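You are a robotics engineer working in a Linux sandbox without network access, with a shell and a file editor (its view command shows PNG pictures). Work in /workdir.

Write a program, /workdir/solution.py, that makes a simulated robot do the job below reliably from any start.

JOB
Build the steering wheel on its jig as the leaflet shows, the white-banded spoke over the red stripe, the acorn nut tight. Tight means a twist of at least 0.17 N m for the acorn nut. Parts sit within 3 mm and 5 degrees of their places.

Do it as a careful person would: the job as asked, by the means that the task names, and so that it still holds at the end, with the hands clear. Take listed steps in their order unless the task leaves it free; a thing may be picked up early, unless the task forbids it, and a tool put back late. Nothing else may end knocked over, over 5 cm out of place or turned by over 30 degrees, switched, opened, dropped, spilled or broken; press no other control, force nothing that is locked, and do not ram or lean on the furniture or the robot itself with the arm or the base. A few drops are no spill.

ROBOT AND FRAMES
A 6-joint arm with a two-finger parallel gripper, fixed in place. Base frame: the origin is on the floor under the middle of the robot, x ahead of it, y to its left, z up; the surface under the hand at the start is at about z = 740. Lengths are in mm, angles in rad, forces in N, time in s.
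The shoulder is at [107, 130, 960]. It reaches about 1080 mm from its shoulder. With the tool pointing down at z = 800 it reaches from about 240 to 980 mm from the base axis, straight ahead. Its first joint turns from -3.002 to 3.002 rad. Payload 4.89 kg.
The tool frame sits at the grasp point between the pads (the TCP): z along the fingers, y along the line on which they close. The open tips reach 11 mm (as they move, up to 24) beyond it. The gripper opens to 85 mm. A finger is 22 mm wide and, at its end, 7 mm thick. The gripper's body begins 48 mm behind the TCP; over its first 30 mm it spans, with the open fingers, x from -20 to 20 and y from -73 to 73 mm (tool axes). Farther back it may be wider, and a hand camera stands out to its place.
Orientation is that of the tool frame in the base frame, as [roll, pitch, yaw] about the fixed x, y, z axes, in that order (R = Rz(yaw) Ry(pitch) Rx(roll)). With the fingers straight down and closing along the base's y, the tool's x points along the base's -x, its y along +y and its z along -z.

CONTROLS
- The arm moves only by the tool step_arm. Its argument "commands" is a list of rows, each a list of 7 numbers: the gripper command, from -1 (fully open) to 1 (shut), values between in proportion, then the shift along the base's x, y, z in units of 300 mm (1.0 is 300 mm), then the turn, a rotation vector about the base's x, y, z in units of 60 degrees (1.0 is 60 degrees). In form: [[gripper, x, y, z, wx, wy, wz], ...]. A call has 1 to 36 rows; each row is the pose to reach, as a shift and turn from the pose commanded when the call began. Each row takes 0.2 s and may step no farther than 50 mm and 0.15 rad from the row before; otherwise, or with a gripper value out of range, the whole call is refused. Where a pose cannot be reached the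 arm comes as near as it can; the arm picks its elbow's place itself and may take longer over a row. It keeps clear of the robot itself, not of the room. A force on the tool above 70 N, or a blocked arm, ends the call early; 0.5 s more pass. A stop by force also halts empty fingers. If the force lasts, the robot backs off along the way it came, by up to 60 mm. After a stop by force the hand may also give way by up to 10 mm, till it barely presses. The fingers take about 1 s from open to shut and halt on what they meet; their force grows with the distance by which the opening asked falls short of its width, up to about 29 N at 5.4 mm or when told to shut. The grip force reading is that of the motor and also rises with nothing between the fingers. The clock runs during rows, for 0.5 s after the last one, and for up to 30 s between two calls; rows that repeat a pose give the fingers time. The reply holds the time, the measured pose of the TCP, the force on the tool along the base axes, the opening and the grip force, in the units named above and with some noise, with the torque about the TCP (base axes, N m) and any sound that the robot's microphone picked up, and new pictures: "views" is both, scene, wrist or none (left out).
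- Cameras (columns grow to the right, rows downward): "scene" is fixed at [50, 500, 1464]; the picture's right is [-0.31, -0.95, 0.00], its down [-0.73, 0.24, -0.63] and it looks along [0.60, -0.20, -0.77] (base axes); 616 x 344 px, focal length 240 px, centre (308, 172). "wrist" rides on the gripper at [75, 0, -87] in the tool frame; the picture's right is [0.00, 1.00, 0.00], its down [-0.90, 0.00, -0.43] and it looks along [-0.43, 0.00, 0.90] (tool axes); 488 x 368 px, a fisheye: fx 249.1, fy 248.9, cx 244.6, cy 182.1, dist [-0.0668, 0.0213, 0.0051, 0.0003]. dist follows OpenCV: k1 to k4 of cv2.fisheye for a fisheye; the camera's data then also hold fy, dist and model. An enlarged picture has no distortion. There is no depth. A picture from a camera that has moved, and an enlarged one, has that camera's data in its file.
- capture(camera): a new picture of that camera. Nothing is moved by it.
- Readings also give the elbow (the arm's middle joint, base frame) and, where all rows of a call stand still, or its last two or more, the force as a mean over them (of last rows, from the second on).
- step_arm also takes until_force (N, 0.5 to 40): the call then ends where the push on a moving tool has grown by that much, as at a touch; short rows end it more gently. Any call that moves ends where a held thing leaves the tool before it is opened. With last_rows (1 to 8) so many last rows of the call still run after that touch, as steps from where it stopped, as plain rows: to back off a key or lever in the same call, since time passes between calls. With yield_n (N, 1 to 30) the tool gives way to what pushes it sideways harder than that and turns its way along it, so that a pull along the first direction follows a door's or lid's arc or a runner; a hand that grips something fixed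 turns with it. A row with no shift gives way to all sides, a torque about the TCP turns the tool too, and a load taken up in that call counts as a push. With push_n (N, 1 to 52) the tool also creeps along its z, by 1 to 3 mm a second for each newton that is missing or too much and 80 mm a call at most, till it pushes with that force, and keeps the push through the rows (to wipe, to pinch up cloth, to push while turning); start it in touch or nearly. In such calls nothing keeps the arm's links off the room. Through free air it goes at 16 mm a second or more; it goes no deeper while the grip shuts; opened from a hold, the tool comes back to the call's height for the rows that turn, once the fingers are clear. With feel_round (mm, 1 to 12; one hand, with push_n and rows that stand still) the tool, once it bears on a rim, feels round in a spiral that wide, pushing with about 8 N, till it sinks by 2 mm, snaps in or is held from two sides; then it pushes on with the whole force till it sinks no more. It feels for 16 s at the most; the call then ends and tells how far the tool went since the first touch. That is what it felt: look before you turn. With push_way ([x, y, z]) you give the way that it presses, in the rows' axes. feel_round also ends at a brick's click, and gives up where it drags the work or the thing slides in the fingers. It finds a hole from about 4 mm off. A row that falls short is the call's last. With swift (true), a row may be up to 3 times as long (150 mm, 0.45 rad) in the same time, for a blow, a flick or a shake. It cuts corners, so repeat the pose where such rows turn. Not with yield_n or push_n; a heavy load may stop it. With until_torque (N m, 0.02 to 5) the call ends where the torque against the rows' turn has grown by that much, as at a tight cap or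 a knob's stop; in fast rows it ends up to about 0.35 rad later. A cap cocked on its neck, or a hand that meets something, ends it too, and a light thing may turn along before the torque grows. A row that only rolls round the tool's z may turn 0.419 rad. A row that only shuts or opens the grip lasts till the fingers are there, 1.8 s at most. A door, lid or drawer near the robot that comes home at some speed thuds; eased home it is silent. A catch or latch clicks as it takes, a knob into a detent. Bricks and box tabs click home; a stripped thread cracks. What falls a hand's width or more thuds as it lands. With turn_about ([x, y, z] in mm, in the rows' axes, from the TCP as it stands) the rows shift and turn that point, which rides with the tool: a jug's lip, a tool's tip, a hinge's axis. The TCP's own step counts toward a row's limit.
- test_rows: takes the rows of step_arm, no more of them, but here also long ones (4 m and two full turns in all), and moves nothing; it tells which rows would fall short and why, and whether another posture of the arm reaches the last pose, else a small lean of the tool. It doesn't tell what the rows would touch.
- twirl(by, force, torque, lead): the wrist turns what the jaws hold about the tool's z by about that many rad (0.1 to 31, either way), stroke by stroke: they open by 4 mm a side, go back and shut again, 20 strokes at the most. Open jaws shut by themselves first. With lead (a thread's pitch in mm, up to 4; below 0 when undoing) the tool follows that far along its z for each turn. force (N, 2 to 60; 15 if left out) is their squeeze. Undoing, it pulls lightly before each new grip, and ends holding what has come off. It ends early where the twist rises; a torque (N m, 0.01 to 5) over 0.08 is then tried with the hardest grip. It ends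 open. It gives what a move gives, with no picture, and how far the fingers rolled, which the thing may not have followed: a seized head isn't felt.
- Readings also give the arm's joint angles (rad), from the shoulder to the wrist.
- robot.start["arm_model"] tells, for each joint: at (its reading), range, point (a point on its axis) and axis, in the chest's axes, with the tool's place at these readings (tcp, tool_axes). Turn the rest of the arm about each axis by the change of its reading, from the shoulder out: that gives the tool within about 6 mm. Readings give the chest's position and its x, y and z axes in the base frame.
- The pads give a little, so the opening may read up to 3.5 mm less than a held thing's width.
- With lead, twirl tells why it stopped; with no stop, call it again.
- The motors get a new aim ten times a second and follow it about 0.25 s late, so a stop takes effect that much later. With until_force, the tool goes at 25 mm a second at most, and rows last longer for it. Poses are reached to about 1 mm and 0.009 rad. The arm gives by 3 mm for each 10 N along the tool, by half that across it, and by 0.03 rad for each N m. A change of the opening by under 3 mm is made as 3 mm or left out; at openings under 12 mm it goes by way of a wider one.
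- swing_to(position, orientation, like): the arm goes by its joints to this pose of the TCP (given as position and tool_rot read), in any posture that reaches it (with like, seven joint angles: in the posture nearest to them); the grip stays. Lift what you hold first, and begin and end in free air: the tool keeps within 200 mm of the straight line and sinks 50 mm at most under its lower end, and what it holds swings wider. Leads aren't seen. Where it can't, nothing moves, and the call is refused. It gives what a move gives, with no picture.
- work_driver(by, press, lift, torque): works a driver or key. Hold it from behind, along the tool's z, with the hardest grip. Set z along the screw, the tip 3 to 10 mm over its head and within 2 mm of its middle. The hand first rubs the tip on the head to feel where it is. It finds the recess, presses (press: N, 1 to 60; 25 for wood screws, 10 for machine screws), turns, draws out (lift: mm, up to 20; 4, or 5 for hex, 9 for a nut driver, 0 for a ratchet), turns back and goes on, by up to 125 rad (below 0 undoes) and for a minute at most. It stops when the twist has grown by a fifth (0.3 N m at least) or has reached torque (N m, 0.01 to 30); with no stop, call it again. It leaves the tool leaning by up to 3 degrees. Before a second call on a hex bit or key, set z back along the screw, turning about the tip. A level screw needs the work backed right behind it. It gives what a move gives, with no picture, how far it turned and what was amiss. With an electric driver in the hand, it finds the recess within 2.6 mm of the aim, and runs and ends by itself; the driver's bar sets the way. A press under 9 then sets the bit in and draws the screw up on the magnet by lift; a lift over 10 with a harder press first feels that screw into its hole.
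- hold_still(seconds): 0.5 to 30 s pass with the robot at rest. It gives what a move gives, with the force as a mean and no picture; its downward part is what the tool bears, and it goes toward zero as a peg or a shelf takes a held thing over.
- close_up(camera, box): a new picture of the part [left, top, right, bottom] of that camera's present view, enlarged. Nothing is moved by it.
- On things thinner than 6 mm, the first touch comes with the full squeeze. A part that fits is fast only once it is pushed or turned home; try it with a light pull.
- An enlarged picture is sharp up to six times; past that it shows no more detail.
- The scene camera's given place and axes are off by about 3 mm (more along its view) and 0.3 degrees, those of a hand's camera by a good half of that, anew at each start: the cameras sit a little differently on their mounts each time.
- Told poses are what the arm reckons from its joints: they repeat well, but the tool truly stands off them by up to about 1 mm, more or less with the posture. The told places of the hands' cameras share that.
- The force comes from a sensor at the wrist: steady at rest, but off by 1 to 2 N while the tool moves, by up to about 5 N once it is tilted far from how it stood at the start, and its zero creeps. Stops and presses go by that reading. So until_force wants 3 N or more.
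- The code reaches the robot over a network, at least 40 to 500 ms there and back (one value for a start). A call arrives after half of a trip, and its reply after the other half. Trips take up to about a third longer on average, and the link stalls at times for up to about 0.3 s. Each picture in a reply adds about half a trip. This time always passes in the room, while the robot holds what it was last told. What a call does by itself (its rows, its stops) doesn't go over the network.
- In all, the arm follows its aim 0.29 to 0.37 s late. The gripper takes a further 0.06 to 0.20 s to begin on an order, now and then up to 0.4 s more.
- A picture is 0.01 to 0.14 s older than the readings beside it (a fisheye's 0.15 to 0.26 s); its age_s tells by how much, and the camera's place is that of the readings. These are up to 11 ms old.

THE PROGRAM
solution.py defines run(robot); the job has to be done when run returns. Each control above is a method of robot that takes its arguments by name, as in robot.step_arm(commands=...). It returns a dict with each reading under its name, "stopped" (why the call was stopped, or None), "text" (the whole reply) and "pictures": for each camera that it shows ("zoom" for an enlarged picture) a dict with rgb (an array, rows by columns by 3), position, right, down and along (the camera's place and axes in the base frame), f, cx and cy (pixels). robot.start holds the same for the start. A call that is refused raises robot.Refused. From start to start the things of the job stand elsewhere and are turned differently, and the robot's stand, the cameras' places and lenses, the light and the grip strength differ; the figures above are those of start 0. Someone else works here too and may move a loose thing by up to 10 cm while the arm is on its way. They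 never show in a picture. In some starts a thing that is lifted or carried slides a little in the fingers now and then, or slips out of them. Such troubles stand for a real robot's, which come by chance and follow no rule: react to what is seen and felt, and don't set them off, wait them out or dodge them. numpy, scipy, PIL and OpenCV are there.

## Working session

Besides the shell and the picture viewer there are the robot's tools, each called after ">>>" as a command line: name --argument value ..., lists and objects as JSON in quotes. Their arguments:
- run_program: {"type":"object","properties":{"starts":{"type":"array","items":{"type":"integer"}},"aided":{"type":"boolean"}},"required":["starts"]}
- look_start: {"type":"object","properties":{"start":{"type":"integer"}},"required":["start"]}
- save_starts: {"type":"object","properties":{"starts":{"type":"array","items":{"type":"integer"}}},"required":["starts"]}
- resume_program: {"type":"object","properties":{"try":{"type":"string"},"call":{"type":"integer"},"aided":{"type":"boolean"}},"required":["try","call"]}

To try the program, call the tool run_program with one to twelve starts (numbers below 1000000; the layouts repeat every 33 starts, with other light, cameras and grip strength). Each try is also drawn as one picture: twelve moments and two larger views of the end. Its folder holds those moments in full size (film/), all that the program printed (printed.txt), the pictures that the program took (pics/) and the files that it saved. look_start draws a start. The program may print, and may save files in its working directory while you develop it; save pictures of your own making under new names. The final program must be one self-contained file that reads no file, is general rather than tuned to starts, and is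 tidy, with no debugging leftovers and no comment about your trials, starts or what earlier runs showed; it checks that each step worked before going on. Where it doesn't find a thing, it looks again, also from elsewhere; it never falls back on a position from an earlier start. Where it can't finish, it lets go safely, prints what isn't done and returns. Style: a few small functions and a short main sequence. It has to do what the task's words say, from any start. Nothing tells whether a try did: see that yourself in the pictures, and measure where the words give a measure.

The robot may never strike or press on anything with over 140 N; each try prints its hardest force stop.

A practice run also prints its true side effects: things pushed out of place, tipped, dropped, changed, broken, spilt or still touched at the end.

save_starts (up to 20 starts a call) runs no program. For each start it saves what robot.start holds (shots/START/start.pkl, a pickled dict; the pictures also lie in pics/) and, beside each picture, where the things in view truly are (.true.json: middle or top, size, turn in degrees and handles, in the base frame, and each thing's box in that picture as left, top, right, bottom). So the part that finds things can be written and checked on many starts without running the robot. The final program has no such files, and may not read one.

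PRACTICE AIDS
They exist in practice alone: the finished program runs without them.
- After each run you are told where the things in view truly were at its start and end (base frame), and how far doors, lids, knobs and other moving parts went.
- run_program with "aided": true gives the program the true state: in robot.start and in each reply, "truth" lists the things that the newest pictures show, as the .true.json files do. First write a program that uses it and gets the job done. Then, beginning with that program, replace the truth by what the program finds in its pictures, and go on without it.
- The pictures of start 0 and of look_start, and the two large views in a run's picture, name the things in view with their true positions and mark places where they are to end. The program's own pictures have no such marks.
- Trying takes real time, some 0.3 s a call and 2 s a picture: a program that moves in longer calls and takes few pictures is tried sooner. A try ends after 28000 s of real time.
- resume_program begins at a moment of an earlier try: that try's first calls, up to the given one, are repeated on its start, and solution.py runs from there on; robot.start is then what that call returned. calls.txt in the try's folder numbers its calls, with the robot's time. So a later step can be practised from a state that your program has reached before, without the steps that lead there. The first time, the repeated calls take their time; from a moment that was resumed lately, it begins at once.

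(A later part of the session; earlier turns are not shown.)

```bash
cd /workdir && wc -l core.py edges.py parts.py bench.py main.py dev.py && cat core.py edges.py
```

```text
  259 core.py
  133 edges.py
  174 parts.py
  172 bench.py
  439 main.py
   38 dev.py
 1215 total
"""Builds the steering wheel on its jig: king spoke, five spokes, six felloes, hub plate, acorn nut."""
import cv2
import numpy as np
from scipy.ndimage import maximum_filter1d
from scipy.spatial.transform import Rotation

TABLE = 740.0
FIRST_AXIS = np.array([60.0, 0.0, 960.0])
ARM_LENGTH, WRIST_SIDE, WRIST_OUT, TOOL_LENGTH = 817.0, 133.0, 100.0, 242.0
ROLL_RANGE = 3.04


class Trouble(Exception):
    """A step did not work."""


# ---------------------------------------------------------------- poses

def pose(x=0.0, y=0.0, z=0.0, yaw=0.0, pitch=0.0, roll=0.0):
    T = np.eye(4)
    T[:3, :3] = Rotation.from_euler('xyz', [roll, pitch, yaw]).as_matrix()
    T[:3, 3] = x, y, z
    return T


def nudge(change):
    T = np.eye(4)
    T[:3, :3] = cv2.Rodrigues(np.array(change[3:6], float))[0]
    T[:3, 3] = change[:3]
    return T


def apply(T, points):
    return np.asarray(points, float) @ T[:3, :3].T + T[:3, 3]


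def yaw_of(T):
    return np.arctan2(T[1, 0], T[0, 0])


def at_height(T, z):
    return pose(z=z - T[2, 3]) @ T


def raised(T, by):
    return pose(z=by) @ T


def flat(T):
    return pose(T[0, 3], T[1, 3], TABLE, yaw_of(T))


def span(half, step):
    return np.arange(-half, half + 1e-9, step)


def ramp(values, low, high):
    return np.clip((values - low) / (high - low), 0, 1)


inv = np.linalg.inv
DOWN = pose(roll=np.pi)


def posture(T):
    """The arm's stretch (1 is straight), its last joint's angle and its wrist's height for a tool pose."""
    wrist = T[:3, 3] - TOOL_LENGTH * T[:3, 2] - FIRST_AXIS
    swing = np.arctan2(wrist[1], wrist[0]) - np.arcsin(min(1, WRIST_SIDE / np.hypot(*wrist[:2])))
    side = np.array([-np.sin(swing), np.cos(swing), 0])
    out = np.cross(T[:3, 2], side)
    out /= np.linalg.norm(out)
    wrist -= WRIST_OUT * out + WRIST_SIDE * side
    return np.linalg.norm(wrist) / ARM_LENGTH, np.arctan2(out @ T[:3, 1], -out @ T[:3, 0]), wrist[2] + FIRST_AXIS[2]


def reachable(T, least_stretch=0.0):
    stretch, roll, wrist = posture(T)
    return least_stretch < stretch < 0.992 and abs(roll) < ROLL_RANGE and wrist > TABLE + 105


def tip_length(opening):
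    """How far the finger tips stand beyond the TCP."""
    return np.sqrt(57.0 ** 2 - (opening / 2 - 5.5) ** 2) - 32.7


# ---------------------------------------------------------------- pictures

class View:
    """A picture with the pose of its camera and of the tool."""

    def __init__(self, picture, tool=None, opening=None):
        self.lens = picture
        self.rgb = picture['rgb']
        self.camera = np.eye(4)
        self.camera[:3] = np.column_stack([picture[key] for key in ('right', 'down', 'along', 'position')])
        self.tool, self.opening = tool, opening
        self.log = np.log(cv2.GaussianBlur(self.rgb.astype(np.float32), (0, 0), 0.7) + 12)

    def pixels(self, points, mount=np.eye(4)):
        x, y, z = np.moveaxis(apply(inv(self.camera @ mount), points), -1, 0)
        lens = self.lens
        if lens.get('model') == 'fisheye':
            radius = np.hypot(x, y) + 1e-9
            angle = np.minimum(np.arctan2(radius, z), 1.5)
            scale, corner = angle * np.polyval([*lens['dist'][::-1], 1], angle ** 2) / radius, 0.5
        else:
            scale, corner = 1 / np.maximum(z, 1), 0.0
        return np.stack([lens['cx'] + lens['f'] * x * scale,
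                         lens['cy'] + lens.get('fy', lens['f']) * y * scale], -1) - corner

    def sample(self, pixels):
        pixels = pixels.astype(np.float32)
        return cv2.remap(self.log, pixels[..., 0], pixels[..., 1], cv2.INTER_LINEAR,
                         borderMode=cv2.BORDER_REPLICATE)

    def shows(self, points):
        """Which points are in the picture and not behind the gripper."""
        pixels = self.pixels(points)
        size = np.array(self.rgb.shape[1::-1])
        seen = ((pixels > 3) & (pixels < size - 4)).all(-1)
        if self.tool is None:
            return seen
        if self.lens.get('model') == 'fisheye':
            seen &= np.linalg.norm(pixels - [self.lens['cx'], self.lens['cy']], axis=-1) < self.lens['f']
        eye = apply(inv(self.tool), self.camera[:3, 3])
        ray = apply(inv(self.tool), points) - eye
        for x in (21, 13, 4, -4, -13):
            part = (x - eye[0]) / np.minimum(ray[..., 0], -1e-3)
            y, z = np.abs(eye[1] + part * ray[..., 1]), eye[2] + part * ray[..., 2]
            gap = np.minimum(self.opening / 2 - 1.5, np.maximum(6, 10 + 0.8 * (z + 46)))
            end = tip_length(self.opening) + 2 if x < 20 else -12
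            seen &= ~((part < 1) & (z < end) & ((y > gap) | (z < -53)))
        return seen


def grid(frame, half_x, half_y, step, z):
    x, y = np.meshgrid(np.arange(-half_x, half_x + 1e-6, step), np.arange(-half_y, half_y + 1e-6, step))
    return apply(frame, np.stack([x, y, np.full_like(x, z)], -1))


# ---------------------------------------------------------------- the arm

class Arm:
    def __init__(self, robot):
        self.robot = robot
        self.grip = -1.0
        self.mount = np.eye(4)
        self.eyes, self.drift = [], np.eye(4)
        self.read(robot.start)

    def read(self, reply):
        self.reply = reply
        self.tool = self.drift @ pose(*reply['position'], *reply['tool_rot'][::-1])
        self.opening = reply['gripper_width']
        return reply['stopped']

    def follow(self, poses, **options):
        """Runs through tool poses, one a row; gives the reason if it was stopped."""
        for first in range(0, len(poses), 36):
            rows = []
            for T in poses[first:first + 36]:
                turn = Rotation.from_matrix(T[:3, :3] @ self.tool[:3, :3].T).as_rotvec()
                rows.append([self.grip, *((T - self.tool)[:3, 3] / 300).tolist(), *(turn / np.radians(60)).tolist()])
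            try:
                if self.read(self.robot.step_arm(commands=rows, **options)):
                    return self.reply['stopped']
            except self.robot.Refused as refusal:
                raise Trouble(f'a move was refused: {refusal}')

    def move(self, *goals, step=35.0, rest=1, **options):
        """Goes in straight lines through the goals, rolling the way that the last joint allows."""
        poses = [self.tool]
        for goal in goals:
            poses += line(poses[-1], goal, step)
        return self.follow(poses[1:] + poses[-1:] * rest, **options)

    def fingers(self, opening):
        self.grip = float(np.clip(1 - opening / 42.5, -1, 1))
        return self.follow([self.tool] * 2)

    def twirl(self, **options):
        """Turns what the jaws hold, stroke by stroke; gives the reason if it ended early."""
        stop = self.read(self.robot.twirl(force=20, **options))
        self.grip = 1.0 if self.reply['finger_force'] > 10 else 1 - self.opening / 42.5
        return stop or ''

    def look(self):
        """A picture from the hand camera. The tool's told place is shifted to agree with the camera's."""
        view = View(self.robot.capture(camera='wrist')['pictures']['wrist'], None, self.opening)
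        told = inv(self.drift) @ self.tool
        if len(self.eyes) < 9:
            self.eyes.append(apply(inv(told), view.camera[:3, 3]))
        else:
            self.drift = pose(*(view.camera[:3, 3] - apply(told, np.mean(self.eyes, 0))))
        self.tool = view.tool = self.drift @ told
        view.camera = view.camera @ self.mount
        return view


def line(start, goal, step):
    """Poses from start to goal that a row each can take."""
    roll = posture(start)[1], posture(goal)[1]
    bare = [T @ pose(yaw=-angle) for T, angle in zip((start, goal), roll)]
    turn = Rotation.from_matrix(bare[0][:3, :3].T @ bare[1][:3, :3]).as_rotvec()
    spin = np.linalg.norm(turn + [0, 0, roll[1] - roll[0]]) + 0.3 * np.linalg.norm(turn[:2])
    count = int(max(1, np.ceil(np.linalg.norm((goal - start)[:3, 3]) / step), np.ceil(spin / 0.125)))
    poses = []
    for part in np.arange(1, count + 1) / count:
        T = bare[0] @ nudge([0, 0, 0, *(turn * part)]) @ pose(yaw=roll[0] + (roll[1] - roll[0]) * part)
        T[:3, 3] = start[:3, 3] + (goal - start)[:3, 3] * part
        poses.append(T)
    return poses


# ---------------------------------------------------------------- the jig

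def spot_jig(view):
    """The middle of the wooden ring with the brass hub in it, roughly."""
    points = grid(pose(500, 0), 600, 1000, 3, TABLE + 24)
    colour = view.sample(view.pixels(points))
    seen = view.shows(points)
    red = np.clip(colour[..., 0] - colour[..., 1], 0, 0.5) * seen
    yellow = np.clip(colour[..., 1] - colour[..., 2], 0, 0.8) * seen
    radius = np.linalg.norm(grid(pose(), 132, 132, 3, 0), axis=-1)

    def ring(inner, outer):
        band = (radius > inner) & (radius < outer)
        return band / band.sum()

    score = np.minimum(cv2.filter2D(red, -1, ring(100, 128) - ring(55, 88)),
                       cv2.filter2D(yellow, -1, ring(10, 45) - ring(55, 88)))
    best = np.unravel_index(score.argmax(), score.shape)
    return points[best][:2] if score[best] > 0.12 else None


def stripe_way(view, middle):
    angles = np.radians(np.arange(360))
    radii = np.arange(58, 88, 4.0)[:, None]
    points = np.stack([middle[0] + radii * np.cos(angles), middle[1] + radii * np.sin(angles),
                       np.full((len(radii), 360), TABLE + 12)], -1)
    colour = view.sample(view.pixels(points))
    red = ((colour[..., 0] + colour[..., 2] - 2 * colour[..., 1]) * view.shows(points)).mean(0)
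    red = np.convolve(np.tile(red - np.median(red), 3), np.ones(25) / 25, 'same')[360:720]
    return angles[red.argmax()] if red.max() > 0.3 else None


def over(point, height, yaw, ahead=45.0):
    """The tool pose that puts the point in the clear middle of the hand camera's view."""
    T = pose(point[0], point[1], height, yaw) @ pose(x=-ahead) @ DOWN
    while posture(T)[0] > 0.98:
        inward = (FIRST_AXIS - T[:3, 3]) * [1, 1, 0]
        T = pose(*(10 * inward / np.linalg.norm(inward))) @ T
    return T


def facing_robot(point):
    """The tool yaw at which the last joint stands mid-range."""
    way = np.asarray(point[:2]) - FIRST_AXIS[:2]
    return np.arctan2(way[1], way[0]) - np.arcsin(WRIST_SIDE / np.hypot(*way)) + np.pi


# ---------------------------------------------------------------- edge models and their fit

def arc(radius, first, last, count=25, centre=(0.0, 0.0)):
    angles = np.radians(np.linspace(first, last, count))
    return centre + radius * np.column_stack([np.cos(angles), np.sin(angles)])


def box(x0, x1, half):
    return np.array([[x0, -half], [x1, -half], [x1, half], [x0, half], [x0, -half]], float)


def edge(path, z, spacing=1.5, foot=False):
    """Rows of point, tangent and the way from which the edge shows, along an anticlockwise path."""
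    path = np.asarray(path, float)
    run = np.r_[0, np.cumsum(np.linalg.norm(np.diff(path, axis=0), axis=1))]
    count = max(2, int(run[-1] / spacing))
    along = (np.arange(count) + 0.5) * run[-1] / count

    def at(s):
        return np.column_stack([np.interp(s, run, path[:, 0]), np.interp(s, run, path[:, 1]), np.full(count, z)])

    tangent = at(along + 0.2) - at(along - 0.2)
    tangent /= np.linalg.norm(tangent, axis=1)[:, None]
    facing = np.cross(tangent, [0, 0, 1]) if foot else np.tile([0, 0, 1.0], (count, 1))
    return np.hstack([at(along), tangent, facing])


def circle(radius, z, centre=(0.0, 0.0), spacing=0.7, foot=False):
    return edge(arc(radius, 0, 360, 73, centre), z, spacing, foot)


def moved(T, edges):
    return np.hstack([apply(T, edges[:, :3]), edges[:, 3:6] @ T[:3, :3].T, edges[:, 6:] @ T[:3, :3].T])


def sixfold(edges):
    return np.vstack([moved(pose(yaw=k * np.pi / 3), edges) for k in range(6)])


def nearest_edges(view, pixels, normals, reach):
    """How far along its normal each pixel lies from a colour edge, and that edge's strength."""
    steps = np.arange(-np.ceil(reach.max()) - 1, np.ceil(reach.max()) + 1.1, 0.5)
    across = pixels[:, None] + steps[:, None] * normals[:, None]
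    tangents = (normals[:, ::-1] * [1, -1])[:, None]
    profile = sum(view.sample(across + shift * tangents) for shift in (-1.2, 0, 1.2)) / 3
    slope = np.linalg.norm(profile[:, 2:] - profile[:, :-2], axis=-1)
    before, here, after, steps = slope[:, :-2], slope[:, 1:-1], slope[:, 2:], steps[2:-2]
    nearness = np.maximum(0, 1 - (steps / (reach[:, None] + 0.5)) ** 2)
    worth = np.sqrt(here) * nearness * (here >= before) * (here >= after)
    best = np.arange(len(pixels)), worth.argmax(1)
    bend = np.maximum(2 * here[best] - before[best] - after[best], 1e-6)
    offset = steps[best[1]] + np.clip(0.25 * (after[best] - before[best]) / bend, -0.3, 0.3)
    return offset, here[best] * (worth[best] > 0)


def match(view, edges, T, mount, reach):
    """Pairs the model's visible edge points with edges in the picture; misfits are in mm."""
    points = apply(T, edges[:, :3])
    sight = view.camera[:3, 3] - points
    distance = np.linalg.norm(sight, axis=1)
    seen = view.shows(points) & ((edges[:, 6:] @ T[:3, :3].T * sight).sum(1) > 0.1 * distance)
    if seen.sum() < 10:
        return None
    pixels = view.pixels(points[seen], mount)
    tangents = view.pixels(apply(T, edges[seen, :3] + 0.1 * edges[seen, 3:6]), mount) - pixels
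    normals = tangents[:, ::-1] * [1, -1] / np.linalg.norm(tangents, axis=1)[:, None]
    size = np.linalg.norm(view.pixels(points[seen] + view.camera[:3, 0], mount) - pixels, axis=1)
    offset, strength = nearest_edges(view, pixels, normals, np.maximum(reach * size, 1.2))
    found = pixels + offset[:, None] * normals

    def misfit(T, mount):
        return ((view.pixels(apply(T, edges[seen, :3]), mount) - found) * normals).sum(1) / size

    return misfit, ramp(strength, 0.015, 0.07), 1 / size


def fit(views, edges, guess, doubt, reaches=(3, 2, 1.4, 1, 0.7, 0.5, 0.5), hints=None):
    """The pose that lays the edges on the pictures, the camera's misplacement, and the share of edges met.

    doubt holds how far each of the pose's six numbers may be off, then those of the camera, if it is to be fitted.
    hints give a pose for each view at which the first pairing is made.
    """
    doubt = np.array(doubt, float)
    change = np.zeros(len(doubt))

    def unpack(values):
        return guess @ nudge(values[:6]), nudge(values[6:]) if len(values) > 6 else np.eye(4)

    share = 0.0
    for reach in reaches:
        pairs = [match(view, edges, *((hints[k], np.eye(4)) if hints else unpack(change)), reach)
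                 for k, view in enumerate(views)]
        pairs, hints = [pair for pair in pairs if pair], None
        if not pairs:
            return guess, np.eye(4), 0.0
        trust, grain = (np.concatenate([pair[k] for pair in pairs]) for k in (1, 2))

        def misfits(values):
            T, mount = unpack(values)
            return np.concatenate([pair[0](T, mount) for pair in pairs])

        error = misfits(change)
        slopes = np.column_stack([(misfits(change + step) - error) * 1e3 for step in np.diag(doubt) / 1e3])
        scale = np.maximum(0.35 * reach, 0.4 * grain)
        step = np.zeros(len(doubt))
        for _ in range(4):
            weight = trust / (1 + ((error + slopes @ step) / scale) ** 2) / (3 * scale) ** 2
            step = -np.linalg.solve(slopes.T * weight @ slopes + np.eye(len(doubt)),
                                    slopes.T * weight @ error + change / doubt)
        change += step * doubt
        share = np.mean(trust * (np.abs(error + slopes @ step) < np.maximum(0.35, 0.8 * grain)))
    return *unpack(change), share


def search(view, edges, guess, *spans):
    """The best of many poses round the guess; spans list the values to try for each of the six numbers."""
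    blurred = cv2.GaussianBlur(view.log, (0, 0), 0.8)
    slopes = [cv2.Sobel(blurred, cv2.CV_32F, *order, scale=1 / 8) for order in ((1, 0), (0, 1))]
    edges = edges[::max(1, len(edges) // 300)]
    changes = np.stack(np.meshgrid(*spans), -1).reshape(-1, 6)
    poses = np.array([guess @ nudge(change) for change in changes])
    turned = edges.reshape(-1, 3, 3) @ poses[:, None, :3, :3].swapaxes(-1, -2)
    points = turned[:, :, 0] + poses[:, None, :3, 3]
    seen = view.shows(points) & ((turned[:, :, 2] * (view.camera[:3, 3] - points)).sum(-1) > 0)
    pixels = view.pixels(points)
    tangents = view.pixels(points + 0.1 * turned[:, :, 1]) - pixels
    tangents /= np.linalg.norm(tangents, axis=-1, keepdims=True) + 1e-9
    across, down = (cv2.remap(slope, pixels.astype(np.float32), None, cv2.INTER_LINEAR) for slope in slopes)
    strength = np.linalg.norm(across * tangents[..., 1:] - down * tangents[..., :1], axis=-1)
    scores = (np.tanh(strength / 0.08) * seen).sum(1) / np.maximum(seen.sum(1), 0.4 * len(edges))
    return poses[scores.argmax()]
```

```bash
cd /workdir && cat parts.py bench.py
```

```text
# ---------------------------------------------------------------- the parts (z = 0 is the underside)

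class Kind:
    """outline and edges give its shape, and marks are the edges that show only when it lies the right way up.

    spots are where and how the tool can stand on it, the best first. The jaws close to width, on faces that end
    at top, with their tips at floor. key is the hole to be lined up.
    """

    def __init__(self, name, count, outline, height, edges, marks, spots, width, top, floor, key=(0, 0, 0)):
        self.name, self.count, self.height, self.spots = name, count, height, spots
        self.plain, self.marks, self.edges = np.vstack(edges), marks, np.vstack(edges + marks)
        self.width, self.top, self.floor, self.key = width, top, floor, key
        self.outline = edge(np.vstack([outline, outline[:1]]), 0, 3)[:, :3]


class Part:
    def __init__(self, kind, T):
        self.kind, self.pose = kind, T
        self.king, self.tipped, self.hold = False, False, None

    def outline(self):
        return apply(self.pose, self.kind.outline)


def spoke_kind():
    side = np.array([[-87.5, 9], [-53, 9], [-51, 7], [-42, 5.5], [-33, 8], [-18, 5.7], [-13, 7], [-11.5, 9], [30, 9],
                     [32, 7], [42, 5.7], [60, 7.6], [72, 8.3], [82.5, 6.8], [87.5, 2.6]])
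    edges = [edge(box(-87.4, -53, 8.85), 18), edge(box(-11.4, 30.2, 8.85), 18),
             edge([[-53, 9], [-87.5, 9], [-87.5, -9], [-53, -9]], 0, 3, True),
             edge([[30, 9], [-11.5, 9]], 0, 3, True), edge([[-11.5, -9], [30, -9]], 0, 3, True),
             edge(np.vstack([[[68, 8.1]], side[-3:], side[:-4:-1] * [1, -1], [[68, -8.1]]]), 9, 2)]
    spots = [pose(x, 0, 0, yaw) for x in (9, 0, 19) for yaw in (np.pi, 0)]
    outline, hole = np.vstack([side * [1, -1], side[::-1]]), circle(3.3, 18, (-72, 0), 0.8)
    return Kind('spoke', 6, outline, 18, edges, [hole], spots, 18, 18, 1.5, (-72, 0, 0))


def felloe_kind():
    def bow(radius, first, last):
        return arc(radius, first, last, 25, (-114, 0))

    outline = np.vstack([bow(130, -29.75, 29.75), bow(98, 29.75, -29.75)])
    foot = np.vstack([bow(130, 5, 29.75), bow(98, 29.75, 6.5)])
    edges = [edge(np.vstack([outline, outline[:1]]), 18, 3),
             edge(foot, 0, 5, True), edge(foot[::-1] * [1, -1], 0, 5, True),
             *(circle(4.1, 18, centre, 0.5) for centre in arc(114, -17, 17, 2, (-114, 0)))]
    inlay = [edge(bow(radius, -29, 29), 18, 2) for radius in (121, 125)]
    spots = [pose(-114) @ pose(yaw=np.radians(angle)) @ pose(114, 0, 0, yaw)
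             for angle in (0, 8, -8, 16, -16, 23, -23) for yaw in (np.pi / 2, -np.pi / 2)]
    return Kind('felloe', 6, outline, 18, edges, inlay, spots, 32, 18, 1.5)


def plate_kind():
    edges = [circle(47, 4, spacing=3), circle(18, 14.5, spacing=1.5), circle(6.5, 15, spacing=0.5)]
    spots = [pose(yaw=angle) for angle in np.radians(np.arange(0, 360, 15))]
    return Kind('hub plate', 1, arc(47, 0, 350, 36), 15, edges, [], spots, 36, 15, 5.2)


def nut_kind():
    corners = arc(12 / np.cos(np.pi / 6), 30, 390, 7)
    shoulder = edge(corners, 14, 0.8, True)
    shoulder[:, 8] = 0.6
    spots = [pose(yaw=angle) for angle in np.radians(np.arange(30, 390, 60))]
    return Kind('acorn nut', 1, corners[:-1], 26, [shoulder, edge(corners, 0, 0.8, True)], [], spots, 24, 14, 1.5)


SPOKE, FELLOE, PLATE, NUT = spoke_kind(), felloe_kind(), plate_kind(), nut_kind()
JIG_EDGES = sixfold(np.vstack([circle(2.5, 34, (33, 0)), edge(arc(47, 16, 44), 37, 2),
                               edge(arc(98, 7, 53, 5), 29, 3), edge(arc(130, 6, 54, 5), 29, 3),
                               *(circle(3.5, 40, centre, 1) for centre in arc(114, -17, 17, 2))]))


# ---------------------------------------------------------------- finding parts

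CELL = 2.0
MAP_SIZE = (450.0, 780.0)
BENCH_FRONT = -226.0


def cells(jig, points):
    """Column and row of points on the bench's map, which has the jig in its middle and x along the stripe."""
    return (apply(inv(jig), points)[..., :2] + MAP_SIZE) / CELL


def tint(view, jig, points):
    """How much redder and how much yellower than the bare bench the view shows the points."""
    bench = grid(jig, 200, 640, 10, 0).reshape(-1, 3)
    bench = bench[view.shows(bench) & (np.linalg.norm(bench - jig[:3, 3], axis=1) > 160)]
    bench = bench[np.argsort(np.linalg.norm(bench - view.camera[:3, 3], axis=1))[:1200]]
    bare = np.median(-np.diff(view.sample(view.pixels(bench[None]))), (0, 1)) if len(bench) else 0
    return -np.diff(view.sample(view.pixels(points))) - bare


def chart(views, jig):
    """The views' tints laid on the bench's map, and how steeply the best of them looks down on each cell."""
    points = grid(jig, *MAP_SIZE, CELL, 15)
    total, weight, steepest = np.zeros((*points.shape[:2], 2)), np.full(points.shape[:2], 1e-9), 0
    for view in views:
        sight = view.camera[:3, 3] - points
        steep = sight[..., 2] / np.linalg.norm(sight, axis=-1)
        steep *= (steep > 0.55) & view.shows(points)
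        total += tint(view, jig, points) * steep[..., None] ** 10
        weight += steep ** 10
        steepest = np.maximum(steepest, steep)
    return (total / weight[..., None]).astype(np.float32), steepest


def disc(radius):
    return cv2.getStructuringElement(cv2.MORPH_ELLIPSE, (2 * int(radius / CELL) + 1,) * 2)


def fill(image, corners, value):
    return cv2.fillPoly(image, [np.round(corners * 8).astype(np.int32)], value, shift=3)


def shapes(kind, colour, middles, least):
    """Cells among the middles round which the kind's outline stands out in colour: (score, column, row, yaw)."""
    half = int((np.linalg.norm(kind.outline, axis=1).max() + 12) / CELL)
    colour = colour.astype(np.float32)
    best, turns = np.zeros_like(colour), np.zeros_like(colour)
    for yaw in np.radians(np.arange(0, {SPOKE: 180, FELLOE: 360}.get(kind, 1), 4)):
        inside = fill(np.zeros((2 * half + 1,) * 2, np.uint8), apply(pose(yaw=yaw), kind.outline)[:, :2] / CELL + half, 1)
        around = cv2.dilate(inside, disc(10)) - cv2.dilate(inside, disc(4))
        score = cv2.filter2D(colour, -1, inside / inside.sum() - 0.8 * around / around.sum(), borderType=cv2.BORDER_CONSTANT)
        turns[score > best] = yaw
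        best = np.maximum(best, score)
    rows, columns = np.nonzero((best == cv2.dilate(best, disc(14))) & (best > least) & middles)
    return [(best[r, c], c, r, turns[r, c]) for r, c in zip(rows, columns)]


def detect(tints, steep, open_cells, jig):
    """The parts that lie in the open cells of the map."""
    open_cells = open_cells & (steep > 0)
    if not open_cells.any():
        return []
    left, top, width, height = cv2.boundingRect(open_cells.astype(np.uint8))
    window = np.s_[top:top + height, left:left + width]
    red, yellow = np.moveaxis(tints[window], -1, 0)
    brass = ramp(yellow, 0.3, 0.45) * open_cells[window]
    wood = ramp(np.hypot(1.4 * np.maximum(red, 0), yellow), 0.05, 0.12) * open_cells[window]
    found = [(score + bonus, kind, column, row, yaw)
             for kind, colour, bonus in ((PLATE, brass, 1), (FELLOE, wood, 0), (SPOKE, wood, 0), (NUT, brass, 0.2))
             for score, column, row, yaw in shapes(kind, colour, (open_cells & (steep > 0.72))[window], 0.5)]
    parts, taken = [], ~open_cells
    for score, kind, column, row, yaw in sorted(found, key=lambda item: -item[0]):
        part = Part(kind, jig @ pose(*(np.array([left + column, top + row]) * CELL - MAP_SIZE), 0, yaw))
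        area = fill(np.zeros(taken.shape, np.uint8), cells(jig, part.outline()), 1) > 0
        if taken[area].mean() < 0.2:
            parts.append(part)
            taken = taken | area
    return parts


def refine(view, jig, part):
    """Sets the lying part's exact pose and its way up from the view; gives the share of its edges that were met."""
    kind = part.kind
    turns = {SPOKE: np.r_[span(0.06, 0.03), span(0.06, 0.03) + np.pi], FELLOE: span(0.08, 0.04),
             NUT: span(0.5, 0.1), PLATE: 0}[kind]
    tries = [search(view, kind.plain, part.pose, span(7.5 if kind is SPOKE else 4.5, 1.5), span(4.5, 1.5), 0, 0, 0, turn)
             for turn in np.split(np.atleast_1d(turns), 2 if kind is SPOKE else 1)]
    fits = [fit([view], kind.plain, T, [3, 3, 0.3, 0.001, 0.001, 0.1], (2, 1.4, 1, 0.7, 0.5)) for T in tries]
    T, _, share = max(fits, key=lambda result: result[2])
    part.pose = flat(T)
    if kind.marks:
        marks = np.vstack(kind.marks)
        sides = marks[:, :3] + np.multiply.outer([-1.5, 1.5], np.cross(marks[:, 3:6], marks[:, 6:]))
        inside, outside = view.sample(view.pixels(apply(T, sides)))
        part.tipped = np.median(np.linalg.norm(inside - outside, axis=-1)) < 0.16
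        part.contrast = np.median(np.linalg.norm(inside - outside, axis=-1))  #D
    if kind is SPOKE:
        part.king = np.median(tint(view, jig, grid(part.pose @ pose(54), 6, 4, 1, 14))[..., 0]) < 0.08
    return share


# ---------------------------------------------------------------- the work place

MAP = grid(pose(), *MAP_SIZE, CELL, 0)
RADIUS = np.hypot(MAP[..., 0], MAP[..., 1])


def find_jig(arm):
    """Looks for the jig, then measures it, and the hand camera's misplacement, from three sides."""
    guess = spot_jig(View(arm.robot.start['pictures']['scene']))
    elsewhere = list(FIRST_AXIS[:2] + arc(550, -60, 100, 5))
    for place in elsewhere if guess is None else [guess] + elsewhere:
        arm.move(over(place, TABLE + 300, facing_robot(place), 10))
        views = [arm.look()]
        middle = spot_jig(views[0])
        way = None if middle is None else stripe_way(views[0], middle)
        if way is None:
            continue
        jig = pose(*middle, TABLE, way)
        arm.move(over(middle, TABLE + 300, facing_robot(middle), 10))
        for height, turn, ahead in ((170, 0, 45), (88, -2.1, 105), (88, 0, 105), (88, 2.1, 105)):
            arm.move(over(middle, TABLE + height, facing_robot(middle) + turn, ahead))
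            views.append(arm.look())
        hints = [fit([view], JIG_EDGES, search(view, JIG_EDGES, jig, span(9, 1.5), span(9, 1.5), span(3, 3), 0, 0,
                                               span(0.04, 0.02)), [3, 3, 3, 0.005, 0.005, 0.03])[0] for view in views]
        jig, mount, share = fit(views, JIG_EDGES, flat(hints[1]),
                                [5, 5, 0.05, 0.002, 0.002, 0.05, 1.5, 1.5, 2.5, 0.004, 0.004, 0.004],
                                (2, 2, 1.4, 1, 0.7, 0.5, 0.5), hints)
        arm.move(at_height(arm.tool, TABLE + 290))
        note('jig share', share)  #D
        if share > 0.5:
            arm.mount = mount
            return flat(jig)
    raise Trouble('the jig was not found')


def leaflet_heights(tints):
    """The leaflet on the map: a slope that rises from its white front edge."""
    white = ramp(-tints[..., 1], 0.03, 0.1).astype(np.float32)
    found = []
    for yaw in span(0.4, 0.02):
        x, y, _ = np.moveaxis(grid(pose(yaw=-yaw), 110, 220, CELL, 0), -1, 0)
        behind, before = ((np.abs(x - middle) < 8) & (np.abs(y) < 210) for middle in (8, -12))
        score = cv2.filter2D(white, -1, behind / behind.sum() - before / before.sum(), borderType=cv2.BORDER_CONSTANT)
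        score[MAP[..., 0] < 170] = 0
        found.append((score.max(), pose(*MAP.reshape(-1, 3)[score.argmax()], yaw)))
    score, frame = max(found, key=lambda item: item[0])
    x, y, _ = np.moveaxis(apply(inv(frame), MAP), -1, 0)
    return np.clip(2.6 * (x + 6), 0, 270) * (np.abs(y) < 225) * (score > 0.25)


def hand(opening):
    """Points on the outside of the hand, in the tool's frame."""
    tip, half = tip_length(opening), opening / 2
    slices = [(11, 11, half, half + 7.5, tip, 3), (11, 11, half, half + 9, tip - 8, 4),
              (12, 12, half, half + 14, tip - 20, 6), (20, 20, half, half + 28, tip - 40, 10),
              (20, 20, 0, 73, -48, 12), (74, 94, 0, 45, -76, 12), (74, 94, 0, 45, -120, 20), (50, 50, 0, 50, -180, 25)]
    points = np.array([(x, y, z) for back, front, inner, outer, z, step in slices
                       for x in np.linspace(-back, front, 2 + int((back + front) / step))
                       for y in np.linspace(inner, outer, 2 + int((outer - inner) / step))])
    return np.vstack([points, points * [1, -1, 1]])


class Bench:
    """What stands where: the jig, the leaflet, the loose parts and those built in."""

    def __init__(self, arm):
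        self.arm = arm
        self.jig = find_jig(arm)
        self.loose, self.built = [], []
        self.leaflet = 0.0
        self.survey()

    def survey(self, shift=0.0):
        """Looks over the whole bench."""
        views = []
        for y in (540, 305, 70, -165, -400):
            self.travel(over(apply(self.jig, [0, y + shift, 0]), TABLE + 290, yaw_of(self.jig) + np.pi / 2, 75))
            views.append(self.arm.look())
        self.leaflet = leaflet_heights(chart(views, self.jig)[0])
        self.update(views)

    def look_round(self, point):
        """Looks over the bench near the point, from two sides."""
        views = []
        for turn in (-1.2, 1.2):
            self.travel(over(point, TABLE + 220, facing_robot(point) + turn))
            views.append(self.arm.look())
        self.update(views)

    def update(self, views, target=None):
        """Finds anew the loose parts that the views show well, and the target."""
        tints, steep = chart(views, self.jig)

        def is_there(part):
            view = min(views, key=lambda view: np.linalg.norm((view.camera - part.pose)[:2, 3])
                       + 1000 * (1 - view.shows(part.outline()).mean()))
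            return refine(view, self.jig, part) > 0.42

        shown = [part for part in self.loose if part is target or (steep[self.area(part)] > 0.68).mean() > 0.9]
        self.loose = [part for part in self.loose if part not in shown]
        found = detect(tints, steep, (self.heights(self.loose) == 0) & (MAP[..., 0] > BENCH_FRONT), self.jig)
        for part in found + shown:
            if (self.heights(self.loose)[self.area(part)] > 0).mean() < 0.3 and is_there(part):
                self.loose.append(part)

    def area(self, part):
        return fill(np.zeros(RADIUS.shape, np.uint8), cells(self.jig, part.outline()), 1) > 0

    def heights(self, parts):
        """The map of how high things stand: the jig, the leaflet, what is built and the given parts."""
        top = np.select([RADIUS < 8, RADIUS < 47, np.abs(RADIUS - 114) < 16, RADIUS < 150], [64, 38, 29, 12])
        top = np.maximum(top, self.leaflet).astype(np.float32)
        for part in sorted(self.built + parts, key=lambda part: part.pose[2, 3]):
            area = self.area(part)
            top[area] = np.maximum(top[area], part.pose[2, 3] - TABLE + part.kind.height)
        return top

    def obstacles(self, without, margin):
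        return cv2.dilate(self.heights([part for part in self.loose if part is not without]), disc(margin))

    def under(self, top, points):
        """What the map holds at the points' places."""
        column, row = np.moveaxis(np.round(cells(self.jig, points)).astype(int), -1, 0)
        return top[row.clip(0, top.shape[0] - 1), column.clip(0, top.shape[1] - 1)]

    def gap(self, top, points):
        """The least height of the points over the map."""
        return (points[:, 2] - TABLE - self.under(top, points)).min()

    def missing(self):
        known = [part.kind for part in self.loose + self.built]
        return [kind for kind in (SPOKE, FELLOE, PLATE, NUT) if known.count(kind) < kind.count]

    def travel(self, goal, load=None):
        """Goes up, across and down to the goal, no higher than the hand and its load need to."""
        arm, top = self.arm, np.maximum(self.obstacles(load, 12), 14)
        points = hand(arm.opening)
        if load:
            points = np.vstack([points, apply(inv(load.hold), load.kind.outline - [0, 0, 8])])
        path = [arm.tool] + line(arm.tool, goal, 30)
        clear = maximum_filter1d([T[2, 3] + 10 - self.gap(top, apply(T, points)) for T in path], 5)
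        heights = np.minimum(np.maximum.accumulate(np.maximum(clear, arm.tool[2, 3])),
                             np.maximum.accumulate(np.maximum(clear, goal[2, 3])[::-1])[::-1])
        if arm.move(*map(at_height, path, heights), goal):
            raise Trouble(f'the arm was stopped on its way: {arm.reply["stopped"]}')

    def find_stray(self, kind, point):
        """Looks near the point for a part that lies askew on the jig or on other parts."""
        top = self.heights(self.loose)
        top[(MAP[..., 0] > 0) & (np.abs(MAP[..., 1]) < 18) & (top == 12)] = 13
        top[(top == 12) | (MAP[..., 0] < BENCH_FRONT)] = 0
        level = grid(self.jig, *MAP_SIZE, CELL, 35)
        for ahead, reach in ((10, 160), (60, 40)):
            self.travel(over(point, TABLE + 240, facing_robot(point), ahead))
            view = self.arm.look()
            rays = view.camera[:3, 3] - level
            known = ~view.shows(level) | (MAP[..., 0] < BENCH_FRONT)
            for z in (0, 12, 17, 28, 37, 46):
                known |= self.under(top, level + rays * (z - 35) / rays[..., 2:]) > z
            red, yellow = np.moveaxis(tint(view, self.jig, level), -1, 0)
            colour = ramp(yellow, 0.3, 0.45) if kind in (PLATE, NUT) else ramp(red, 0.1, 0.25)
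            colour[cv2.dilate(known.astype(np.uint8), disc(3)) > 0] = 0.25
            found = shapes(kind, colour, np.linalg.norm(level[..., :2] - point[:2], axis=-1) < reach, 0.3)
            note('  STRAY look', kind.name, [(round(float(f[0]), 2), *MAP[f[2], f[1], :2].tolist()) for f in sorted(found)[::-1][:3]], self.arm.reply['time'])  #D
            keep('stray', view, kind.name, colour.astype(np.float16), top.astype(np.float16))  #D
            if not found:
                return None
            _, column, row, yaw = max(found)
            point = level[row, column]
        return Part(kind, self.jig @ pose(*MAP[row, column], yaw))
```

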